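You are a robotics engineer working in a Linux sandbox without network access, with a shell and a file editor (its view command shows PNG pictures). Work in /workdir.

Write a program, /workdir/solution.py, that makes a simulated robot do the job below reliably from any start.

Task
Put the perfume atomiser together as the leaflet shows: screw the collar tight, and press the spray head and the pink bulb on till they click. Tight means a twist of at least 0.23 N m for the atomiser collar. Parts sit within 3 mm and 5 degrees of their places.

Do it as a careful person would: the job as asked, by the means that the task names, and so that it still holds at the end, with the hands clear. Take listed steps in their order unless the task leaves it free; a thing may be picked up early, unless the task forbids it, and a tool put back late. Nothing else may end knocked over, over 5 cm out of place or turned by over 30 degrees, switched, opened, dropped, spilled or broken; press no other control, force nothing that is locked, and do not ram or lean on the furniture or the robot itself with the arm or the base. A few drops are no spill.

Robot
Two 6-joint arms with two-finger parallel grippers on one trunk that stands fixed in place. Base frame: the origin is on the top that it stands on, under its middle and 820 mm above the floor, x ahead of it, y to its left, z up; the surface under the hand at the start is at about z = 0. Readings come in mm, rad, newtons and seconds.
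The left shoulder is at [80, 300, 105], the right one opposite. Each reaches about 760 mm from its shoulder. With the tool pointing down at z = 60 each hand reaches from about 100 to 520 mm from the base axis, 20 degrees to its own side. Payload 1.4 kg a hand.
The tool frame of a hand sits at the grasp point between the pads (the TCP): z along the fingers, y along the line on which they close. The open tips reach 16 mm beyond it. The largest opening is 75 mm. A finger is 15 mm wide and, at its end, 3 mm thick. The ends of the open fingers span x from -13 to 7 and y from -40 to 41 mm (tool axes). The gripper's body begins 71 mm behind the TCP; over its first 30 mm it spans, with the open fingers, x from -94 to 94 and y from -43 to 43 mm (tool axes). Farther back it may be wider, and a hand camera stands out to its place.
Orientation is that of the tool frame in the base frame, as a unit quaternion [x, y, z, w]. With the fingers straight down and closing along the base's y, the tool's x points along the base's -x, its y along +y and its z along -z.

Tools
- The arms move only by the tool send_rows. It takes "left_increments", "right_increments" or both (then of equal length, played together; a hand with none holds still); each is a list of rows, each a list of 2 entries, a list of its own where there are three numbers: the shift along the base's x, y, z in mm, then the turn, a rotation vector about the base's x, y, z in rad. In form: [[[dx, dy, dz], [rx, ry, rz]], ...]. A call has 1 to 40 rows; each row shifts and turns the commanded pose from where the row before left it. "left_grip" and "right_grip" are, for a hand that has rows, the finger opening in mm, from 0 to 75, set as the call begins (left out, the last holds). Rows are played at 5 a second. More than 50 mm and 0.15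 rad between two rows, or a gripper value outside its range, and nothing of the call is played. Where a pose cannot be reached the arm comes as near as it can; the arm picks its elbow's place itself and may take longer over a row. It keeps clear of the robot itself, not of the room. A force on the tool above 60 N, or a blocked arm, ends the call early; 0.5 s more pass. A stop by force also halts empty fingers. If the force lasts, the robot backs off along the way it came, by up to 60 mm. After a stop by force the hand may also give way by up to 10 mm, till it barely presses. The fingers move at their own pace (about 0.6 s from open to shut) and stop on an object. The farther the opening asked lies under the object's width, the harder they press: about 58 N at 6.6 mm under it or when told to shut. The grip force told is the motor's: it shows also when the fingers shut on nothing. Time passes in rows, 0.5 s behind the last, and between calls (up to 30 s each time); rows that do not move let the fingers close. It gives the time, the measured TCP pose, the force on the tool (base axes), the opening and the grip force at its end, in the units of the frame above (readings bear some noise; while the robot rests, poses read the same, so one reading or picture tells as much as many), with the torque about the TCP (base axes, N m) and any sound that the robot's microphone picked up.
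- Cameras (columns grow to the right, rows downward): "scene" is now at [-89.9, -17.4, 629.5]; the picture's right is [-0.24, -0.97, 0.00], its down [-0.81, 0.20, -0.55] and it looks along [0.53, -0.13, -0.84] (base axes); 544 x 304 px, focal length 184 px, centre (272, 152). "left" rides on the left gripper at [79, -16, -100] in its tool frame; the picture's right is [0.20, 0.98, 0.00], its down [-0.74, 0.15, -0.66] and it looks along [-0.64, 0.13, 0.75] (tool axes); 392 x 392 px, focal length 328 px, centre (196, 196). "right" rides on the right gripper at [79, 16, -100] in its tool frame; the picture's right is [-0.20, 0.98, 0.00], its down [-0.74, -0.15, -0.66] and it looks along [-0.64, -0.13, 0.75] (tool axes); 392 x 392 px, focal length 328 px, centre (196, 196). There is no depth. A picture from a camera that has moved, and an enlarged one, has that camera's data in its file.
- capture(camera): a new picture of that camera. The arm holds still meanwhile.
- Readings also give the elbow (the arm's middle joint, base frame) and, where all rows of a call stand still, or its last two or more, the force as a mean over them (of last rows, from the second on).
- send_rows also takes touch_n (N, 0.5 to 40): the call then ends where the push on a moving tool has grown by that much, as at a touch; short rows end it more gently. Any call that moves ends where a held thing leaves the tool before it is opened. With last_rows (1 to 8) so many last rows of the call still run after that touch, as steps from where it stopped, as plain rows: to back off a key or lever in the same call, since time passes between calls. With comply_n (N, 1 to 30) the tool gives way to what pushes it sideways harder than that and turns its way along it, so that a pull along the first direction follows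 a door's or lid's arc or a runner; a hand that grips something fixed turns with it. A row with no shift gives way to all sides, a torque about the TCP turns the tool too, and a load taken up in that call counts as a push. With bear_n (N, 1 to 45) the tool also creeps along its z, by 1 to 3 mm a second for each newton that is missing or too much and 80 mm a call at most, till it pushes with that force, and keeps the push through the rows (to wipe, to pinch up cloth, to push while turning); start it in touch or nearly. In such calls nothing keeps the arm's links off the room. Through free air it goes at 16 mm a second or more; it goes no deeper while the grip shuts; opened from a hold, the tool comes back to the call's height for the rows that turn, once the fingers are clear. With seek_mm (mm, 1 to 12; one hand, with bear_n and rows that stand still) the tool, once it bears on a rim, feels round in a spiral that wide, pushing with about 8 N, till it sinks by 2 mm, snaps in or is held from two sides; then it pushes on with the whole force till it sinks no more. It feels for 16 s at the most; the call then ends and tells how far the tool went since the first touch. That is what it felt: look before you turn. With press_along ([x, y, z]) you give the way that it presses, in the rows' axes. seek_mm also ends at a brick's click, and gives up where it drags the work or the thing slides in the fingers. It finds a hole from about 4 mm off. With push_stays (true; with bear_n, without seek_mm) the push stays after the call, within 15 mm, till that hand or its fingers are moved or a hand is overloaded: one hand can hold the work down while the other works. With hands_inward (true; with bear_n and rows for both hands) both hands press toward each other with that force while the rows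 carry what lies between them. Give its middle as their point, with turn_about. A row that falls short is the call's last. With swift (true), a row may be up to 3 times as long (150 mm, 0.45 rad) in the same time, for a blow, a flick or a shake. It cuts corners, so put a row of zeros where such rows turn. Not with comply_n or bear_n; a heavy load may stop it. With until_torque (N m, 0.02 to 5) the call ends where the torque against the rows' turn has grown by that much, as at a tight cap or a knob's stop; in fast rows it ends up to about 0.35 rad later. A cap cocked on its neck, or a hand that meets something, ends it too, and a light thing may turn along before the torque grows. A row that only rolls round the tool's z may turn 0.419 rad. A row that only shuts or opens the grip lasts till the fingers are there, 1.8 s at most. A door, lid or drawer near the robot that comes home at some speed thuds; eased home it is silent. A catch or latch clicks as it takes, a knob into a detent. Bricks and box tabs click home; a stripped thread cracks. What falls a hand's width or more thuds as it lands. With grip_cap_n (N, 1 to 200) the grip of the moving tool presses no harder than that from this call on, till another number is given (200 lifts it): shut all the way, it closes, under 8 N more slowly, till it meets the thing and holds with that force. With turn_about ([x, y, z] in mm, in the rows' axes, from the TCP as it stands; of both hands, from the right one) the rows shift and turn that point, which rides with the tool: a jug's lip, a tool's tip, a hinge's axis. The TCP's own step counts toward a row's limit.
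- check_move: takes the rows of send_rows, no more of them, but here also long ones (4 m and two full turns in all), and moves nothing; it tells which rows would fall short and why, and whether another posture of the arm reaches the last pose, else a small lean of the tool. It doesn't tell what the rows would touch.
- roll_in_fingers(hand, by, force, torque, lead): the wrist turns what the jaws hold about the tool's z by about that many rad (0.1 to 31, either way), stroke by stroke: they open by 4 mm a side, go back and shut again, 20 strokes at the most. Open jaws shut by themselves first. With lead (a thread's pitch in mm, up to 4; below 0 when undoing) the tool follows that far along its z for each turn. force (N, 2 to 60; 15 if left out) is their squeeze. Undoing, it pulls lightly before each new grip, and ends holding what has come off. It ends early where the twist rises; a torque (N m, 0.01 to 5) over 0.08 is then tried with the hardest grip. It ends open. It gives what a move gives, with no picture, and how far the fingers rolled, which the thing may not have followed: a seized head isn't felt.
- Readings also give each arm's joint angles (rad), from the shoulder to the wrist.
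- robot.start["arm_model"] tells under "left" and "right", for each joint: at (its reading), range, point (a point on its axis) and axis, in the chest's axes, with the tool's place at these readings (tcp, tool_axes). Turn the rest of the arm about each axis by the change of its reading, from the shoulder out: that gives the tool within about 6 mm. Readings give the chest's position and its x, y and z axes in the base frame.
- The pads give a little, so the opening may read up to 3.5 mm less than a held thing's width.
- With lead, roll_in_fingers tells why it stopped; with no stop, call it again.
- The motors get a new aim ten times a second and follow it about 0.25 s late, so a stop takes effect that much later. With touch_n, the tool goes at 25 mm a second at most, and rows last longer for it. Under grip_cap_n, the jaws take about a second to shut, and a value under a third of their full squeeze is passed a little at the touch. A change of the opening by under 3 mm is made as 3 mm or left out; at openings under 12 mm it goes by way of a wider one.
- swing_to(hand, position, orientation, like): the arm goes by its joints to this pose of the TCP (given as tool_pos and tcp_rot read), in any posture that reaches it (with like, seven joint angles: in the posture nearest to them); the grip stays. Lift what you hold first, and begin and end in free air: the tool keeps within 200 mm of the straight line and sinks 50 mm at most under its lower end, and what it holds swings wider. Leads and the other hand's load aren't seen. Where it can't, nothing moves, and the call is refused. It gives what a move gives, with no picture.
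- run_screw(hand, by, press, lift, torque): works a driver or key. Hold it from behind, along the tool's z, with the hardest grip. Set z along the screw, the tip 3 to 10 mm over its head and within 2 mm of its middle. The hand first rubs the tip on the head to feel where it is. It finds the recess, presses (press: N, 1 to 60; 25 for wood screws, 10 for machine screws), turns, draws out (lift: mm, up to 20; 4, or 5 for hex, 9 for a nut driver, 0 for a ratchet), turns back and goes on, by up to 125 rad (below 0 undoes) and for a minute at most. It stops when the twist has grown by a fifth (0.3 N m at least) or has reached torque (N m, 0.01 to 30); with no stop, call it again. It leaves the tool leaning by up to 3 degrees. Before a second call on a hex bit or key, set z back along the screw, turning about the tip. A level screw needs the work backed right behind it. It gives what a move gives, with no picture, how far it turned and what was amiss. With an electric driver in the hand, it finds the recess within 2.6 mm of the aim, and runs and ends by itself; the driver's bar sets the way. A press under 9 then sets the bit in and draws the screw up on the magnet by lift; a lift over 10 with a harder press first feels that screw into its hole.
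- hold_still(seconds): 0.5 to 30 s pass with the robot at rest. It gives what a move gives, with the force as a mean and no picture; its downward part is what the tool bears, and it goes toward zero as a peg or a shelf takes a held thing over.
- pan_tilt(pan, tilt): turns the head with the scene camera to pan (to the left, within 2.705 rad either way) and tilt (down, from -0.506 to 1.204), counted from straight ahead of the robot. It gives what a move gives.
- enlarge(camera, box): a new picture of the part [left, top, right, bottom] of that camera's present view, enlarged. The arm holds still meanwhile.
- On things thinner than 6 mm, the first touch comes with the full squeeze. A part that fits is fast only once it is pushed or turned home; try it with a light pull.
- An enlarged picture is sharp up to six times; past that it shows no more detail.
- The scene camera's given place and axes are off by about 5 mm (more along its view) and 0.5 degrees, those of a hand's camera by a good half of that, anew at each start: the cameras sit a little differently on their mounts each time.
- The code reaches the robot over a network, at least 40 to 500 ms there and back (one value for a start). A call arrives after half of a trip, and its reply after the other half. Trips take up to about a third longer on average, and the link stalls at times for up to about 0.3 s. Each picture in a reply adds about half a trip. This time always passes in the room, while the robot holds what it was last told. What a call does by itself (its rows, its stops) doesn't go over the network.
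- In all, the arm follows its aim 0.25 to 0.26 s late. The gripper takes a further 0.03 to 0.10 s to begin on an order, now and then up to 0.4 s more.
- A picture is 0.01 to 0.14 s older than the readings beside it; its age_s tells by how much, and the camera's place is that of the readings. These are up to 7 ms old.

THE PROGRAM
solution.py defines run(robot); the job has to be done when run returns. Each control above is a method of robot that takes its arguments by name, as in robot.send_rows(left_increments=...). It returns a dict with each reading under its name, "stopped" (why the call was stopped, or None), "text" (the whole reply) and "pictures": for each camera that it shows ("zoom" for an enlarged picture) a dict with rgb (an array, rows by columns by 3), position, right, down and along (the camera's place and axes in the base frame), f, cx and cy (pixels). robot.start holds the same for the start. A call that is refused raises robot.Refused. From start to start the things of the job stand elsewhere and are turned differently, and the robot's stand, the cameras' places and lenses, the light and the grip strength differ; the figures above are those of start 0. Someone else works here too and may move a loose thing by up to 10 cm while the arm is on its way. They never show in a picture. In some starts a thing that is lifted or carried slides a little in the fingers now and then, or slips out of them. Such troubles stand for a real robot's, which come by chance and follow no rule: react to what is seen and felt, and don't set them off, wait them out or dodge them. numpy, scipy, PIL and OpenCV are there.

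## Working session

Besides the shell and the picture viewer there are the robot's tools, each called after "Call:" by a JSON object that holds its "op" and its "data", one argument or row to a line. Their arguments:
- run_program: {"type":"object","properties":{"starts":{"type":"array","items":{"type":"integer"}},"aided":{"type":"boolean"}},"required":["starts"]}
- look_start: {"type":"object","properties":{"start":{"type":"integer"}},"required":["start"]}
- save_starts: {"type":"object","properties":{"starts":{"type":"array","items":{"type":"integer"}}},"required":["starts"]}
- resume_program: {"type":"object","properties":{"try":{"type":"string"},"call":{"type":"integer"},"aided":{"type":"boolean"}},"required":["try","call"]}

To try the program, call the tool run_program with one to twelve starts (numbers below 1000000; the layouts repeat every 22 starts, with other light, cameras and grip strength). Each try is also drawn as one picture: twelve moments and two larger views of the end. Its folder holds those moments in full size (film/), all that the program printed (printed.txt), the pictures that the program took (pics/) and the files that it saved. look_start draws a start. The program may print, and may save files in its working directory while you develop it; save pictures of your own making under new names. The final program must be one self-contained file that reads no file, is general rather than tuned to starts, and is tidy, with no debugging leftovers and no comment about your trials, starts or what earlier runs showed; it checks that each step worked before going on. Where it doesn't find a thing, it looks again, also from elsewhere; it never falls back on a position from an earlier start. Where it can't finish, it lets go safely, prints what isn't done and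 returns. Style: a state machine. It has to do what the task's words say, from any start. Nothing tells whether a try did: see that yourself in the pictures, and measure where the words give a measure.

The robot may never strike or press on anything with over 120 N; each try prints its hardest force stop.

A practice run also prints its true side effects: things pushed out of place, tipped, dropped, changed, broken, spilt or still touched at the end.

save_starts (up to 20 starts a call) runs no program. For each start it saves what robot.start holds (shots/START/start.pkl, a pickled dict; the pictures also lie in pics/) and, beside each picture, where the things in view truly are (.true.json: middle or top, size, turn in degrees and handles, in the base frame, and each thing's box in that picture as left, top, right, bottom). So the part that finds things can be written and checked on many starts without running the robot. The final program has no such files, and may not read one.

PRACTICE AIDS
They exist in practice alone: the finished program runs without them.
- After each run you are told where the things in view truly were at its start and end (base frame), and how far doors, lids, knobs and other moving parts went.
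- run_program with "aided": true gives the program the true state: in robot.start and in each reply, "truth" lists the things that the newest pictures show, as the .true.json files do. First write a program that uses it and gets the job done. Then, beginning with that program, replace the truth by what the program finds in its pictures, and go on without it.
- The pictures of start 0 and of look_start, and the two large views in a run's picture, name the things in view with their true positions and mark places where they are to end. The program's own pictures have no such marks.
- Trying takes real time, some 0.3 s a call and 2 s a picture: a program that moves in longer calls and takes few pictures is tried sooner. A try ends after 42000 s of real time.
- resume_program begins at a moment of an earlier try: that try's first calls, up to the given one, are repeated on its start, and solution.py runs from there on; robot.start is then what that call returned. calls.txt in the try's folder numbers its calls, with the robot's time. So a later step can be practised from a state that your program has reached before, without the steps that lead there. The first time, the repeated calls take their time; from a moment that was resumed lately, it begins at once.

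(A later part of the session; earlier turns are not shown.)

```bash
cd /workdir && cat src/k_2job.py
```

```text
# --------------------------------------------------------------------- job

TIGHT = 0.45
HARDEST_PRESS = 56.0
TRIES = 4
PARKS = {"right": ([190, -90, 70], tool_frame(-0.45, 0.25)), "left": ([250, -70, 225], tool_frame(-0.3, 0.9))}

# The state to go on from when a state has run into trouble.
FALLBACK = {"enter": "take", "stand_up": "take", "seat": "check", "push_home": "check", "screw": "check", "twist": "face", "steady": "face"}


class Job:
    """The state machine. Each state is a method that returns the name of the next state."""

    def __init__(self, robot):
        self.right, self.left = Arm(robot, "right"), Arm(robot, "left")
        self.room = Room([self.right, self.left])
        self.scene = Scene(self.right, self.room)
        self.parts = list(SEATS)
        self.carrying, self.steadying = False, False
        self.clicked, self.tight = False, False
        self.push, self.turned = 10.0, 0.0
        self.lost, self.resume = None, None
        self.work_place, self.bearing = None, None
        self.troubles = Counter()

    @property
    def part(self):
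        """The part that is next to be fitted."""
        return self.parts[0]

    # ------------------------------------------------------------- skills

    def approach(self, thing, grip, R, within=0.7):
        """Lowers the open right hand round a thing that it hovers over."""
        p, R = grasp_pose(thing, grip, R)
        self.right.move(p + 6 * UP, R, step=10)
        self.right.settle(p, R, within=within)

    def grasp(self, thing, grip, R, within=0.7):
        arm = self.right
        self.approach(thing, grip, R, within)
        arm.grip(0, grip.force)
        arm.hold(thing)
        rep(arm, 'gripped')  #D
        if not -4.5 < arm.opening - grip.width * thing.scale < 1.5:
            raise Trouble("the fingers did not close on the part")

    def release(self, opening, height=26.0):
        self.right.grip(min(75.0, opening))
        self.right.held, self.carrying = None, False
        self.right.rise(height)

    def hover(self, thing, grip, R):
        """Brings the open right hand over a thing."""
        self.right.grip(grip.width + PLAY)
        p = grasp_pose(thing, grip, R)[0]
        travel(self.right, self.room, *self.right.pose_at(self.right.joints_near(p + 32 * UP, R)))

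    def park(self, arm):
        place, R = PARKS[arm.name]
        travel(arm, self.room, arm.shoulder + place, R)

    def pick_up(self, R, lift):
        arm, scene, name = self.right, self.scene, self.part
        self.hover(scene.things[name], GRIPS[name], R)
        scene.confirm(name)
        self.grasp(scene.things[name], GRIPS[name], R)
        arm.held.shape, self.carrying = SHAPES[name], True
        scene.forget(name)
        arm.shift(UP * lift, step=5)

    def set_down(self, tilt):
        arm, width = self.right, GRIPS[self.part].width
        p, R = best_set_down(self.scene, tilt, width)
        travel(arm, self.room, p + 12 * UP, R)
        arm.settle(p + 4 * UP, R, within=2.0)
        arm.dip(4.5, 1.5)
        rep(arm, 'set down')  #D
        self.scene.place(self.part, arm.load)
        self.release(width + PLAY, 60.0)

    def carry_flacon(self, goal):
        """Moves the flacon, low over the board, by its neck or its collar."""
        arm, scene = self.right, self.scene
        turn = wrap(heading(goal.R[:, 0]) - heading(scene.flacon.R[:, 0]))
        grip = GRIPS["flacon"]
        if "collar" in scene.seats:
            grip = GRIPS["collar"]._replace(height=scene.seats["collar"] + GRIPS["collar"].height)
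        yaw = (arm.outward(scene.flacon.p) + arm.outward(goal.p) - turn) / 2

        def ease(R):
            poses = [grasp_pose(scene.flacon, grip, turn_onto(UP, scene.flacon.axis) @ R),
                     grasp_pose(goal, grip, rot_z(turn) @ R)]
            return self.room.ease(arm, poses + [(p + 20 * UP, R) for p, R in poses], grip.width, ["flacon"])

        R = max((tool_frame(yaw + aside, tilt) for tilt in (0, 0.15, 0.3) for aside in (0, 0.7, -0.7, 1.4, -1.4)), key=ease)
        say('carry', scene.flacon.p, 'to', goal.p, 'turn', turn, 'ease', ease(R))  #D
        start = turn_onto(UP, scene.flacon.axis) @ R
        self.hover(scene.flacon, grip, start)
        scene.confirm("flacon")
        self.grasp(scene.flacon, grip, start, within=1.0)
        level = scene.board.middle[2] + 9
        arm.shift(UP * (level - scene.flacon.p[2]), step=4)
        p, R = arm.pose_to_bring(0, goal.p, rot_z(turn) @ R)
        arm.turn(arm.held.p, turn / 2)
        arm.move(p + UP * (level - goal.p[2]), R, step=8)
        arm.move(p - 1.5 * UP, R, step=2)
        scene.place("flacon", scene.flacon.posed(np.r_[arm.load.p[:2], goal.p[2]], goal.R))
        self.release(grip.width + PLAY)
        scene.confirm("flacon")
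        tell('flacon')  #D

    def line_up(self, R, correction):
        """Hovers with the held part's mouth just over the tip that it has to pass. Returns the tip's height."""
        arm, scene, name = self.right, self.scene, self.part
        bearer = {"tube": None, "bulb": "head"}.get(name, "tube")
        goal = None
        for _ in range(4):
            if bearer or arm.sees(scene.flacon.point(40)):
                shot = scene.confirm("flacon", 9.0 if goal is None else 4.0, 1.5, 66.0 if "collar" in scene.seats else 46.0)
            tip = scene.flacon.point(TIPS[name])
            if bearer:
                tip = scene.see_part(bearer, shot).point(TIPS[name] - SEATS[bearer])
            if goal is not None and norm((tip - goal)[:2]) < 0.7:
                break
            p, R = arm.pose_to_bring(MOUTHS[name], tip + correction, R, 9.0 * (name in PUSHES))
            if goal is None:
                arm.move(np.r_[p[:2], arm.aimed_pose[0][2]], R, step=8)
                arm.move(p + 7 * UP, R, step=5)
            arm.settle(p, R, above=4.5)
            goal = tip
        return tip[2]

    def press(self):
        """Presses down harder and harder until the part clicks, or the hand sinks further than its joints give."""
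        arm, force = self.right, 0.0
        deepest = self.scene.flacon.point(SEATS[self.part])[2] - 15
        while not self.heard_click() and force < HARDEST_PRESS and arm.load.p[2] > deepest:
            arm.bear(force, force + 4, rest=2)
            force += 4
            rep(arm, 'press %d' % force)  #D
        arm.bear(force, 0)

    def stroke(self, angle):
        """Turns the held collar. Bearing down keeps the flacon still until the collar meets its seat."""
        arm, self.turned = self.right, angle
        arm.bear(0, self.push, rest=0)
        arm.turn(arm.held.p, -angle, push=self.push)
        rep(arm, 'STROKE %.2f push %d' % (angle, self.push))  #D
        arm.bear(self.push, 0)
        strayed = (self.work_place - arm.load.p) * [1, 1, 0]
        if norm(strayed) > 12 and self.scene.seats["collar"] < SEATS["collar"] + THREAD - 1.5:
            say('strayed', strayed)  #D
            arm.shift(10 * UP, step=4)
            arm.shift((self.work_place - arm.load.p) * [1, 1, 0], step=5)
            arm.shift(-11 * UP, step=3)
        flacon, self.scene.labelled = self.scene.flacon, False
        self.scene.note("flacon", flacon.posed(np.r_[arm.load.p[:2], flacon.p[2]]))

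    def heard_click(self):
        self.clicked = self.clicked or any("snap" in sound or "click" in sound for sound in self.right.sounds)
        return self.clicked

    def next_part(self):
        self.parts.pop(0)
        self.clicked = False
        self.right.sounds.clear()
        return "make_room" if self.parts else "finish"

    # ------------------------------------------------------------- states

    def survey(self):
        scene = self.scene
        shots = scene.survey()
        for name in STANDS:
            scene.place(name, scene.on_stand(name))
        scene.find("collar", shots)
        scene.find("flacon", shots)
        return "make_room"

    def search(self):
        self.scene.find(self.lost)
        self.lost = None
        return "make_room" if self.resume == "take" and not self.carrying else self.resume

    def make_room(self):
        """Sees to it that the flacon stands where the rest of the work can be done."""
        flacon = self.scene.flacon
        goal = best_work_pose(self.scene, self.left)
        if self.part != "head" or best_grasp(self.right, self.room, "head", self.scene.things["head"], [flacon])[0] > 2:
            goal = goal.posed(goal.p, rot_z(heading(flacon.R[:, 0])))
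        if norm(goal.p - flacon.p) > 1 or norm(goal.R[:, 0] - flacon.R[:, 0]) > 0.1:
            self.carry_flacon(goal)
        self.work_place = goal.p
        return "take"

    def take(self):
        arm, scene, name = self.right, self.scene, self.part
        if not self.carrying:
            ease, R, _ = best_grasp(arm, self.room, name, scene.things[name], [scene.flacon])
            say('grasp', name, 'ease', ease, 'z', R[:, 2], 'x', R[:, 0])  #D
            if ease < 0:
                return "stand_up"
            self.pick_up(R, lift_for(name))
        scene.see_held(name)
        return "enter"

    def stand_up(self):
        """Sets a part that cannot be taken as it is upright on a free place. The tube is just held at a slant."""
        arm, scene, name = self.right, self.scene, self.part
        self.count_trouble("stand_up", "the %s cannot be set upright" % name)
        R, tilt = best_regrip(arm, self.room, name, scene.things[name])
        say('regrip', name, 'tilt', tilt, 'z', R[:, 2], 'x', R[:, 0])  #D
        self.pick_up(R, 12.0)
        if name == "tube":
            return "take"
        self.set_down(np.clip(tilt, -0.65, 0.7))
        scene.find(name, guess=scene.things[name])
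        return "make_room"

    def enter(self):
        """Sets the held part's mouth over its tip, and feels whether it goes on."""
        arm, scene, name = self.right, self.scene, self.part
        correction = np.zeros(3)
        for attempt in range(6):
            p, R = best_entry(arm, self.room, name, scene.flacon)
            if attempt == 0:
                if not arm.sees(scene.flacon.point(35), (p, R)):
                    scene.turn_to(scene.flacon.bounds(), 0.0)
                    scene.confirm("flacon")
                travel(arm, self.room, p, R)
            else:
                arm.move(p, R, step=5)
            scene.see_held(name)
            seen = self.line_up(R, correction)
            arm.dip(10.5)
            rep(arm, 'dipped'); say('   depth', seen - arm.load.point(MOUTHS[name])[2])  #D
            touched = arm.load.point(MOUTHS[name])[2]
            if (-9 if name in PUSHES else 1.2) < seen - touched < 4.2:
                arm.bear(0, 9 if name in PUSHES else 6, rest=2)
            felt = arm.load.point(MOUTHS[name])[2]
            say('ENTRY', name, attempt, correction, 'depth', seen - felt); tell(name, 'tube')  #D
            if seen - felt > (2.8 if touched - felt > 1.4 else 4.2):
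                return "seat"
            correction = correction + scene.see_miss(name)
            arm.dip(-10.5)
        raise Trouble("the %s does not go on" % name)

    def seat(self):
        """Takes the part down to its place and lets go of it. The collar gets its first stroke."""
        arm, scene, name = self.right, self.scene, self.part
        self.carrying = False
        scene.note_seat(name, SEATS[name] + THREAD * (name == "collar"))
        if name in PUSHES:
            self.press()
        else:
            above = {"tube": 2.0, "ring": 6.0, "collar": THREAD}[name]
            arm.move(*arm.pose_to_bring(0, scene.flacon.point(SEATS[name] + above), arm.aimed_pose[1]), step=3)
            rep(arm, 'down')  #D
        if name == "collar":
            self.stroke(STROKE)
        self.release(GRIPS[name].width + PLAY)
        return "check"

    def check(self):
        """Looks how far the part is above its seat, and decides what it needs."""
        scene, name = self.scene, self.part
        outward = self.right.outward(scene.flacon.p)
        R = tool_frame(outward + STROKE / 2) if name == "collar" else tool_frame(outward, 0.3)
        self.hover(scene.on_flacon(name), GRIPS[name], R)
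        before = scene.seats[name]
        part, height = scene.see_seat(name, [scene.confirm("flacon", 16.0, loose=name)], 30.0)
        tell(name, 'flacon')  #D
        gap = height - SEATS[name]
        scene.note_seat(name, height)
        if name == "collar" and gap < THREAD + 6 and not self.tight:
            stuck = before - height < 0.4 * self.turned * LEAD
            self.push += 4 * stuck
            return "face" if gap < (1.5 if stuck else 0.3) or self.push > 22 else "screw"
        if name in PUSHES and gap < 11 and not self.heard_click():
            return "push_home"
        if gap > 3.5 and not self.heard_click():
            scene.note_seat(name, None)
            scene.place(name, part)
            self.count_trouble("seat", "the %s does not sit in its place" % name)
            return "take"
        scene.note_seat(name, SEATS[name])
        return self.next_part()

    def push_home(self):
        """Presses on the part from above with the fingertips, which cannot slide past it."""
        arm, scene, name = self.right, self.scene, self.part
        self.count_trouble("push_home", "the %s does not click" % name)
        part, grip = scene.on_flacon(name), PUSHES[name]
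        R = tool_frame(arm.outward(part.p))
        R = arm.pose_at(arm.joints_near(part.point(grip.height + grip.reach + 10), R))[1]
        self.approach(part, grip, R)
        arm.grip(grip.width * part.scale)
        arm.hold(part)
        self.press()
        self.release(grip.width + PLAY)
        return "check"

    def screw(self):
        """Runs the collar down by one more stroke, which ends just past where it should meet its seat."""
        arm, scene = self.right, self.scene
        self.grasp(scene.on_flacon("collar"), GRIPS["collar"], tool_frame(arm.outward(scene.flacon.p) + STROKE / 2), 1.0)
        scene.see_held("collar")
        self.stroke(min(STROKE, (scene.seats["collar"] - SEATS["collar"]) / LEAD + 0.5))
        self.release(GRIPS["collar"].width + PLAY)
        return "check"

    def face(self):
        """Finds the label, and turns the flacon to suit the left hand and the spray head."""
        scene = self.scene
        for turn in (0.0, -1.6, 1.6):
            if not scene.labelled:
                scene.turn_to(scene.flacon.bounds(), turn, least_tilt=0.15)
                scene.confirm("flacon")
        if not scene.labelled:
            self.count_trouble("face", "the flacon's label was not found")
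            self.carry_flacon(scene.flacon.posed(scene.flacon.p, rot_z(-2.6) @ scene.flacon.R))
            return "face"
        if self.tight:
            return "check" if self.part == "collar" else "make_room"
        goal = best_work_pose(scene, self.left)
        if norm(goal.p - scene.flacon.p) > 1 or norm(goal.R[:, 0] - scene.flacon.R[:, 0]) > 0.2:
            self.carry_flacon(goal)
        return "steady"

    def steady(self):
        """The left hand takes hold of the flacon."""
        left, scene = self.left, self.scene
        self.park(self.right)
        scene.calibrate_helper(left)
        ease, self.bearing = best_twist(self.right, left, self.room, scene.flacon)
        above, (p, R) = twist_poses(scene.flacon, self.bearing)[0]
        travel(left, self.room, *above)
        TAG[0] = 'left hover'  #D
        flacon, shots = scene.flacon, [left.shoot()]
        found, share = refine(flacon, flacon.leeway(4.0), shots, best_shift(flacon, shots, 10, 0.5, axes=shots[0].axes.T[:2]))
        say('left hover', ease, found.p - flacon.p, share)  #D
        if share < 0.3:
            raise Missing("flacon")
        p = p + found.p - flacon.p
        self.steadying = True
        left.move(p + 26 * UP, R, step=10)
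        left.settle(p + 24 * UP, R, within=1.2)
        left.move(p, R, step=4)
        left.grip(0, 35)
        rep(left, 'left grip'); left.shoot(); tell('flacon')  #D
        if not 54 < left.opening / flacon.scale < 66:
            raise Trouble("the left hand did not get hold of the flacon")
        return "twist"

    def twist(self):
        """Tightens the collar against the left hand until both wrists feel the twist."""
        arm, left, scene = self.right, self.left, self.scene
        arm.grip(TWIST_OPENING)
        travel(arm, self.room, *twist_poses(scene.flacon, self.bearing)[1][0])
        scene.confirm("flacon", lowest=46.0)
        p, R = twist_poses(scene.flacon, self.bearing)[1][1]
        for _ in range(16):
            arm.move(p, R, step=8)
            arm.settle(p, R, within=1.0)
            arm.grip(0)
            arm.hold(scene.on_flacon("collar"))
            for _ in range(8):
                arm.turn(arm.held.p, -LAST_TWIST / 8, step=0.04)
                left.read(arm.reply)
                say('TWIST', arm.torque[2], left.torque[2], arm.opening, arm.force)  #D
                self.tight = min(arm.torque[2], -left.torque[2]) > 0.3 and arm.torque[2] - left.torque[2] > 2 * TIGHT
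                if self.tight:
                    break
            arm.turn(arm.held.p, 0.04)
            arm.grip(TWIST_OPENING)
            arm.held = None
            if self.tight:
                TAG[0] = 'x'; arm.shoot(); tell('flacon', 'collar')  #D
                self.clear_hands()
                return "check"
        raise Trouble("the collar does not get tight")

    def finish(self):
        self.park(self.right)
        print("The atomiser is put together.")
        return "done"

    # ----------------------------------------------------------- troubles

    def clear_hands(self):
        """Lets go of all but a carried part, and takes the left hand away."""
        arm, left = self.right, self.left
        arm.follow([arm.aim])
        if arm.held and not self.carrying:
            arm.grip(min(75.0, arm.opening + 16))
            arm.held = None
        if self.steadying:
            if norm(arm.pose[0] - left.pose[0]) < 80:
                arm.shift(-38 * arm.pose[1][:, 2], step=10)
            self.park(arm)
            left.grip(75)
            left.shift(80 * UP, step=10)
            self.steadying = False
        if left.pose[0][1] < 180:
            self.park(left)

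    def count_trouble(self, state, reason):
        self.troubles[state, len(self.parts)] += 1
        if self.troubles[state, len(self.parts)] > TRIES:
            raise GiveUp(reason)

    def recover(self, state, trouble):
        """Brings the hands into a known state after trouble. Returns the state to go on with."""
        arm, scene = self.right, self.scene
        say('TROUBLE', state, self.parts[:1], repr(trouble), traceback.format_exc()[-700:] if not isinstance(trouble, Missing) else '')  #D
        self.count_trouble(state, str(trouble))
        if state != "search":
            self.resume = FALLBACK.get(state, state)
        if self.carrying and arm.grip(0, GRIPS[self.part].force) < GRIPS[self.part].width * scene.board.scale - 5:
            self.carrying, self.lost, self.resume = False, self.part, "take"
        elif isinstance(trouble, Missing):
            self.lost = trouble.name
            if self.lost != "flacon":
                scene.note_seat(self.lost, None)
                self.resume = "take"
        self.clear_hands()
        return "search" if self.lost else self.resume

    def give_up(self, reason):
        print("Not finished: %s. Still to be fitted: %s." % (reason, ", ".join(self.parts) or "nothing"))
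        with suppress(Trouble, self.right.robot.Refused):
            self.clear_hands()
            if self.carrying:
                self.set_down(0.0)
            self.park(self.right)


def run(robot):
    job, state = Job(robot), "survey"
    job, state = dev_start(job, state)  #D
    while state != "done":
        try:
            dev_state(job, state)  #D
            try:
                state = getattr(job, state)()
            except (Trouble, robot.Refused) as trouble:
                state = job.recover(state, trouble)
        except (GiveUp, Trouble, robot.Refused) as reason:
            say('GIVE UP', traceback.format_exc()[-700:])  #D
            return job.give_up(reason)
```

```bash
cd /workdir && cat src/a_kin.py src/b_arm.py src/c_shot.py
```

```text
"""Puts the bulb atomiser together: dip tube, sealing ring, collar, spray head, bulb.

The right arm does the work, guided by its hand camera; the left one holds the flacon for the last twist.
Lengths are in mm, angles in rad. The sizes of the kit are those of the nominal
kit; its real scale, like every position, is measured anew in each run.
"""
import copy
from collections import Counter, namedtuple
from contextlib import suppress

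import cv2
import numpy as np
from scipy.optimize import least_squares
from scipy.spatial.distance import cdist
from scipy.spatial.transform import Rotation

UP = np.array([0.0, 0.0, 1.0])


class Trouble(Exception):
    """A step did not work out; the state machine decides how to go on."""


class GiveUp(Exception):
    """The job cannot be finished."""


class Missing(Trouble):
    """A thing is not where it was last seen."""

    def __init__(self, name):
        super().__init__("the %s is not where it was expected" % name)
        self.name = name


# ---------------------------------------------------------------- geometry

def rot_x(a):
    c, s = np.cos(a), np.sin(a)
    return np.array([[1, 0, 0], [0, c, -s], [0, s, c]])


def rot_y(a):
    c, s = np.cos(a), np.sin(a)
    return np.array([[c, 0, s], [0, 1, 0], [-s, 0, c]])


def rot_z(a):
    c, s = np.cos(a), np.sin(a)
    return np.array([[c, -s, 0], [s, c, 0], [0, 0, 1]])


def rot(vector):
    return Rotation.from_rotvec(vector).as_matrix()


def rot_vector(matrix):
    return Rotation.from_matrix(matrix).as_rotvec()


def norm(v):
    return np.linalg.norm(v, axis=-1)


def unit(v):
    return v / (norm(v)[..., None] + 1e-12)


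def wrap(angle):
    return (angle + np.pi) % (2 * np.pi) - np.pi


def heading(v):
    return np.arctan2(v[1], v[0])


def angle_between(a, b):
    return np.arctan2(norm(np.cross(a, b)), np.dot(a, b))


def turn_onto(a, b):
    """The shortest rotation that takes direction a to direction b."""
    return rot(unit(np.cross(a, b)) * angle_between(a, b))


# -------------------------------------------------------------- kinematics

SHOULDERS = {"right": np.array([60.0, -300.0, 105.0]), "left": np.array([60.0, 300.0, 105.0])}
JOINT_SIGN = np.array([1, 1, 1, 1, -1, -1.0])
JOINT_HOME = np.array([0, 0, np.pi / 2, np.pi / 2, np.pi / 2, 0])
JOINT_LOW = np.array([-2.583, -1.536, 0.035, -1.536, 0.035, -2.059])
JOINT_HIGH = np.array([3.019, 2.059, 3.054, 1.536, 3.107, 2.059])
UPPER_ARM, FOREARM, WRIST = 264.0, np.array([245.0, 0, 60.0]), 74.0
WRIST_TO_TCP = np.array([-44.0, 0, -166.3])
FINGERS_DOWN = np.diag([-1.0, 1.0, -1.0])


def forward(q):
    """Position, from the shoulder, and orientation of the TCP at the joint angles q."""
    a = JOINT_SIGN * (q - JOINT_HOME)
    pitch = a[1] + a[2] + a[3]
    in_plane = (np.array([20.0, 0, 0]) + rot_y(a[1])[:, 2] * UPPER_ARM
                + rot_y(a[1] + a[2]) @ FOREARM - rot_y(pitch)[:, 2] * WRIST)
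    hand = rot_z(a[0]) @ rot_y(pitch) @ rot_x(a[4]) @ rot_z(a[5])
    return rot_z(a[0]) @ in_plane + hand @ WRIST_TO_TCP, hand @ FINGERS_DOWN


def inverse(p, R):
    """Joint angles for a pose of the TCP; NaN where it lies out of reach."""
    hand = R @ FINGERS_DOWN
    wrist = p - hand @ WRIST_TO_TCP
    swing = heading(wrist)
    M = rot_z(-swing) @ hand
    pitch = np.arctan2(M[0, 2], M[2, 2])
    r = np.hypot(wrist[0], wrist[1]) - 20 + WRIST * np.sin(pitch)
    z = wrist[2] + WRIST * np.cos(pitch)
    cosine = (UPPER_ARM ** 2 + r * r + z * z - FOREARM @ FOREARM) / (2 * UPPER_ARM * np.hypot(r, z))
    if abs(cosine) > 1:
        return np.full(6, np.nan)
    lift = np.arctan2(r, z) - np.arccos(cosine)
    fore = (np.arctan2(FOREARM[2], FOREARM[0])
            - np.arctan2(z - UPPER_ARM * np.cos(lift), r - UPPER_ARM * np.sin(lift)))
    angles = [swing, lift, fore - lift, pitch - fore,
              np.arcsin(np.clip(-M[1, 2], -1, 1)), np.arctan2(M[1, 0], M[1, 1])]
    return JOINT_HOME + JOINT_SIGN * angles


def sag(q):
    """How far the links bend under their weight beyond what the motors read."""
    a = JOINT_SIGN * (q - JOINT_HOME)
    upper, fore, hand = np.sin(a[1]), np.cos(a[1] + a[2] - 0.24) - 1, -np.sin(a[1:4].sum())
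    return 1e-3 * np.array([0, 2 * upper + 5 * fore + hand, 16 * fore + 6.5 * hand, 2.5 * hand, 8 * np.sin(a[4]), 0])


def joint_margin(q):
    """How far the nearest joint is from its stop; negative if q cannot be taken."""
    return -1.0 if np.isnan(q).any() else min((q - JOINT_LOW).min(), (JOINT_HIGH - q).min())


def levers(q):
    """How far the TCP rises for each rad of each joint, in metres."""
    return np.array([forward(q + 1e-3 * e)[0][2] - forward(q)[0][2] for e in np.eye(6)])


def tool_frame(yaw, tilt=0.0, lean=0.0):
    """Fingers down with the camera looking along yaw, the tips swung ahead by tilt and aside by lean."""
    return rot_z(yaw) @ rot_y(-tilt) @ rot_x(lean) @ FINGERS_DOWN


# --------------------------------------------------------------------- arm

LIFT = np.eye(6)[1]


class Arm:
    """One arm: moves it in true coordinates despite its offsets and joint friction."""

    DEAD_BAND = np.array([7.0, 15, 16, 12, 13, 13]) * 1e-3
    BACKLASH = np.array([2.4, 0, 0, 0.3, 1.5, 0.9]) * 1e-3
    RUN_UP = np.array([1.0, 0.6, 1.0, -1, 1, 1]) * 0.02
    STIFFNESS = np.array([80.0, 80, 80, 20, 10, 10])

    def __init__(self, robot, name):
        self.robot, self.name = robot, name
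        self.shoulder, self.offsets = SHOULDERS[name], np.zeros(6)
        self.mount_shift, self.mount_turn = np.zeros(3), np.zeros(3)
        self.side = np.zeros(6)
        self.sounds = []
        self.held, self.taken = None, None
        self.read(robot.start)
        self.rebase()
        picture = robot.start["pictures"][name]
        p, R = self.pose_as_read
        place, axes = camera_as_read(picture)
        self.camera_place, self.camera_axes = R.T @ (place - p), R.T @ axes
        self.picture_size = picture["rgb"].shape[1]
        self.focal = picture["f"]

    def read(self, reply):
        self.reply = reply
        p, quaternion, self.force, self.torque = (np.array(reply[self.name + key], float) for key in
                                                  ("_tool_pos", "_tcp_rot", "_ft_force", "_wrist_torque"))
        self.pose_as_read = p, Rotation.from_quat(quaternion).as_matrix()
        self.motors = inverse(p - SHOULDERS[self.name], self.pose_as_read[1])
        self.q = self.motors + sag(self.motors) - self.side * self.BACKLASH
        self.opening = float(reply[self.name + "_opening"])

    def rebase(self):
        """Takes the measured pose as the commanded one, as the robot does after a stop."""
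        self.command, self.lead = self.motors.copy(), self.motors.copy()
        self.aim = self.q.copy()
        self.bias = np.zeros(6)

    def pose_at(self, q):
        p, R = forward(q + self.offsets)
        return self.shoulder + p, R

    @property
    def pose(self):
        return self.pose_at(self.q)

    @property
    def aimed_pose(self):
        return self.pose_at(self.aim)

    def joints_for(self, p, R):
        return inverse(p - self.shoulder, R) - self.offsets

    def joints_near(self, p, R, margin=0.05):
        """Joint angles for a pose, with the fingers swung outward as far as the wrist's stop demands."""
        axis = rot_z(self.outward(p))[:, 1]
        for tilt in np.arange(0, 0.9, 0.03):
            q = self.joints_for(p, rot(-axis * tilt) @ R)
            if q[3] < JOINT_HIGH[3] - margin:
                break
        return q

    def hold(self, thing, anew=True):
        """Notes that a thing of the room rides with the tool: newly taken, or just measured again."""
        p, R = self.pose
        self.held = thing.posed((thing.p - p) @ R, R.T @ thing.R)
        self.taken = self.held if anew else self.taken

    def in_room(self, thing):
        p, R = self.pose
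        return thing.posed(p + R @ thing.p, R @ thing.R)

    @property
    def load(self):
        """The held thing, in the room."""
        return self.in_room(self.held)

    def pose_to_bring(self, height, p, R, to_dip=0.0):
        """The pose of the tool, turned about like R, that has that height of the held thing at p.

        The thing is upright there, or will be after a dip of the given depth.
        """
        upright = rot_z(self.outward(p)) @ rot_y(-to_dip / self.radius(p)) @ UP
        R = turn_onto(R @ self.held.axis, upright) @ R
        return p - R @ self.held.point(height), R

    def outward(self, p):
        """Heading of a point as seen from the shoulder."""
        return heading(p - self.shoulder)

    def radius(self, p):
        return norm((p - self.shoulder)[..., :2])

    def camera_in_tool(self):
        return (self.camera_place + self.camera_axes @ self.mount_shift,
                self.camera_axes @ rot(self.mount_turn))

    def play(self, commands, **options):
        """Sends commanded joint angles as rows. Returns whether all of them were played."""
        poses = [forward(q) for q in [self.command] + commands]
        rows = [[(p1 - p0).tolist(), rot_vector(R1 @ R0.T).tolist()]
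                for (p0, R0), (p1, R1) in zip(poses, poses[1:])]
        reply = self.robot.send_rows(**{self.name + "_increments": rows}, **options)
        self.read(reply)
        self.sounds += [str(reply["heard"])] if reply.get("heard") else []
        if reply.get('heard') or reply['stopped']: say('EVENT', reply.get('heard'), reply['stopped'])  #D
        self.command = commands[-1].copy()
        if reply["stopped"] or "out of reach" in reply["text"]:
            self.rebase()
            return False
        return True

    def follow(self, path, rest=1, push=0.0, **options):
        """Moves through joint angles, bearing down with push newtons (one value, or one for each step).

        Each joint's command leads it by its dead band, on the side to which it last moved.
        """
        commands, turned_at = [self.command], self.aim.copy()
        for q, force in zip(path, np.broadcast_to(push, len(path))):
            gone = q - turned_at
            moves = (gone * self.side > 1e-6) | (np.abs(gone) > 0.004)
            self.side = np.where(moves, np.sign(gone), self.side)
            turned_at = np.where(moves, q, turned_at)
            self.lead = np.where(moves, q - sag(q) + self.bias + self.side * self.DEAD_BAND, self.lead)
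            goal = np.clip(self.lead - force * levers(q) / self.STIFFNESS, JOINT_LOW + 0.002, JOINT_HIGH - 0.002)
            commands += self.arc(commands[-1], goal, 1.55)
        commands = commands[1:] + commands[-1:] * rest
        self.aim = turned_at
        return all(self.play(commands[i:i + 40], **options) for i in range(0, len(commands), 40))

    def bear(self, before, after, rest=1):
        """Changes the downward push gradually."""
        forces = np.linspace(before, after, int(abs(after - before) / 4) + 2)[1:]
        return self.follow([self.aim] * len(forces), rest, forces)

    def line(self, p, R=None, step=25.0):
        """Joint angles along the straight line from the aimed pose to another."""
        p0, R0 = self.aimed_pose
        turn = np.zeros(3) if R is None else rot_vector(R @ R0.T)
        count = int(max(1, np.ceil(norm(p - p0) / step), np.ceil(norm(turn) / 0.085)))
        return [self.joints_for(p0 + (p - p0) * t, rot(turn * t) @ R0)
                for t in np.arange(1, count + 1) / count]

    def arc(self, start, end, stride=1.0):
        """Joint angles along the straight line in joint space."""
        count = 1
        while True:
            path = [start + (end - start) * t for t in np.arange(count + 1) / count]
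            poses = [forward(q) for q in path]
            if all(norm(p1 - p0) < 30 * stride and norm(rot_vector(R1 @ R0.T)) < 0.09 * stride
                   for (p0, R0), (p1, R1) in zip(poses, poses[1:])):
                return path[1:]
            count += 1 + count // 4

    def run(self, path, **options):
        """Follows a path through free air."""
        if min(joint_margin(q) for q in path) < 0:
            raise Trouble("a pose is out of reach")
        if not self.follow(path, **options):
            raise Trouble("a move was stopped: %s" % (self.reply["stopped"] or "out of reach"))

    def move(self, p, R=None, step=25.0, **options):
        self.run(self.line(np.asarray(p, float), R, step), **options)

    def shift(self, by, step=25.0, **options):
        self.move(self.aimed_pose[0] + by, None, step, **options)

    def rise(self, height):
        p, R = self.aimed_pose
        self.run([self.joints_near(p + UP * z, R, 0.02) for z in np.linspace(0, height, int(height / 6) + 2)[1:]])

    def turn(self, pivot, angle, step=0.12, **options):
        """Turns the hand about the vertical through a point given in the tool's frame."""
        p, R = self.aimed_pose
        turns = [rot_z(a) for a in np.linspace(0, angle, int(abs(angle) / step) + 2)[1:]]
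        self.run([self.joints_for(p + (R - turn @ R) @ pivot, turn @ R) for turn in turns], **options)

    def settle(self, p, R, above=0.0, within=0.5, tries=10):
        """Comes to rest, by short run-ups from above, where lowering the shoulder alone leads to a pose."""
        goal = self.joints_for(p, R)
        hover = goal - LIFT * above / self.radius(p)
        for attempt in range(tries):
            self.run([hover - self.RUN_UP * k for k in (1, 1, 0.6, 0.27, 0)])
            self.bias = np.clip(self.bias + (hover - self.q) / (1 + 0.6 * min(attempt, 3)), -0.04, 0.04)
            height = self.pose[0][2] - self.pose_at(hover)[0][2]
            miss = norm((self.pose_at(self.q + goal - hover)[0] - p)[:2])
            say('   settle', miss, height, (self.q - hover) * 1e3)  #D
            if miss < within * (1 + 0.1 * attempt) and abs(height) < 1 + 0.2 * attempt:
                break
        return miss

    def dip(self, depth, step=2.0, **options):
        """Lowers the hand by the shoulder alone, which keeps it from straying sideways."""
        angle = depth / self.radius(self.pose[0])
        count = int(np.ceil(abs(depth) / step))
        self.lead = self.aim - sag(self.aim) + self.bias + 0.5 * self.side * self.DEAD_BAND
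        return self.follow([self.aim + LIFT * angle * (i + 1) / count for i in range(count)], **options)

    def grip(self, opening, force=200):
        self.play([self.command], grip_cap_n=force, **{self.name + "_grip": float(opening)})
        return self.opening

    def shoot(self, centre=None, zoom=1.0):
        """A picture of the hand camera, enlarged about a pixel if asked."""
        if zoom <= 1:
            return Shot(self, self.robot.capture(camera=self.name)["pictures"][self.name])
        half = int(self.picture_size / zoom / 2)
        u, v = np.clip(np.round(centre), half, self.picture_size - half).astype(int).tolist()
        reply = self.robot.enlarge(camera=self.name, box=[u - half, v - half, u + half, v + half])
        return Shot(self, reply["pictures"]["zoom"])

    def pixel_of(self, points, pose=None):
        """Where points of the room are expected in the hand camera's whole picture."""
        p, R = pose or self.pose
        place, axes = self.camera_in_tool()
        local = ((points - p) @ R - place) @ axes
        return local[..., :2] / np.maximum(local[..., 2:], 1.0) * self.focal + self.picture_size / 2

    def sees(self, points, pose=None):
        return np.abs(self.pixel_of(points, pose) / self.picture_size - 0.5).max() < 0.48

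    def shoot_at(self, points, room=1.15):
        """A picture enlarged so that it just shows the given points."""
        pixels = self.pixel_of(np.asarray(points, float))
        low, high = pixels.min(0), pixels.max(0)
        return self.shoot((low + high) / 2, min(5.0, self.picture_size / (room * (high - low).max())))


# ---------------------------------------------------------------- pictures

MAT_COLOUR = np.array([68.0, 92.0, 108.0], np.float32)
FINGER = np.array([[4, 0, 16], [-5, 0, 16], [4, 3, 16], [-5, 3, 16],
                   [6, 0, 0], [6, 5.5, 0], [-13, 0, 0], [-13, 5.5, 0],
                   [8, 0, -68], [8, 19, -48], [8, 21, -68], [-58, 0, -56], [-58, 21, -56]], float)
RAIL = np.array([[x, y, z] for x in (-94, 9) for y in (-58, 58) for z in (-66, -90)], float)


def camera_as_read(picture):
    axes = np.array([picture["right"], picture["down"], picture["along"]], float).T
    return np.array(picture["position"], float), Rotation.from_matrix(axes).as_matrix()


def sample(image, pixels):
    """Bilinear values of an image at pixel coordinates of any shape."""
    flat = np.asarray(pixels, np.float32).reshape(-1, 2) - 0.5
    count = len(flat)
    grid = np.resize(flat, (max(1, -(-count // 1024)) * 1024, 2)).reshape(-1, 1024, 2)
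    values = cv2.remap(image, grid, None, cv2.INTER_LINEAR, borderMode=cv2.BORDER_REPLICATE)
    return values.reshape((-1,) + image.shape[2:])[:count].reshape(pixels.shape[:-1] + image.shape[2:])


def blur(image, sigma):
    return cv2.GaussianBlur(image, (0, 0), sigma)


def fill_hull(mask, pixels):
    cv2.fillConvexPoly(mask, cv2.convexHull(np.clip(pixels, -5000, 5000).astype(np.int32)), 1)


class Shot:
    """A picture of the hand camera with the true pose of the camera and of the tool."""

    def __init__(self, arm, picture):
        self.rgb = np.asarray(picture["rgb"], np.float32)
        self.f, self.centre = picture["f"], np.array([picture["cx"], picture["cy"]], float)
        self.size = np.array(self.rgb.shape[1::-1])
        self.q, self.opening = arm.q.copy(), arm.opening
        p, R = arm.pose_as_read
        place, axes = camera_as_read(picture)
        self.read_place, self.read_axes = R.T @ (place - p), R.T @ axes
        self.locate(arm)

    def locate(self, arm):
        self.tcp, self.tool = arm.pose_at(self.q)
        self.place = self.tcp + self.tool @ (self.read_place + self.read_axes @ arm.mount_shift)
        self.axes = self.tool @ self.read_axes @ rot(arm.mount_turn)
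        self.cache = {}

    def project(self, points):
        local = (points - self.place) @ self.axes
        return local[..., :2] / np.maximum(local[..., 2:], 1.0) * self.f + self.centre

    def rays(self, pixels):
        flat = (np.asarray(pixels, float) - self.centre) / self.f
        return unit(np.concatenate([flat, np.ones_like(flat[..., :1])], -1)) @ self.axes.T

    def on_level(self, pixels, z):
        """Where the rays through pixels meet the level z."""
        rays = self.rays(pixels)
        return self.place + rays * (z - self.place[2]) / np.minimum(rays[..., 2:], -1e-3)

    def from_tool(self, points):
        return self.tcp + points @ self.tool.T

    def finger(self, side, points=FINGER):
        """Points of one finger in the room."""
        return self.from_tool((points + [0, self.opening / 2, 0]) * [1, side, 1])

    def pixels_per_mm(self, point):
        return self.f / norm(point - self.place)

    def hand_mask(self):
        """The pixels that the gripper covers."""
        if "hand" not in self.cache:
            mask = np.zeros(self.rgb.shape[:2], np.uint8)
            for side in (-1, 1):
                fill_hull(mask, self.project(self.finger(side, FINGER[:8])))
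                fill_hull(mask, self.project(self.finger(side, FINGER[4:])))
            fill_hull(mask, self.project(self.from_tool(RAIL)))
            self.cache["hand"] = cv2.dilate(mask, np.ones((2 * int(self.f / 250) + 3,) * 2, np.uint8))
        return self.cache["hand"]

    def behind_fingers(self, points):
        """Which points of the room the gripper hides."""
        eye, local = (self.place - self.tcp) @ self.tool, (points - self.tcp) @ self.tool
        between = np.abs(local[:, 1]) < self.opening / 2 + 2
        open_sight = between & (abs(eye[1]) < self.opening / 2) & (local[:, 2] > -55)
        return (sample(self.hand_mask(), self.project(points)) > 0) & ~open_sight & (local[:, 0] < 8)
```

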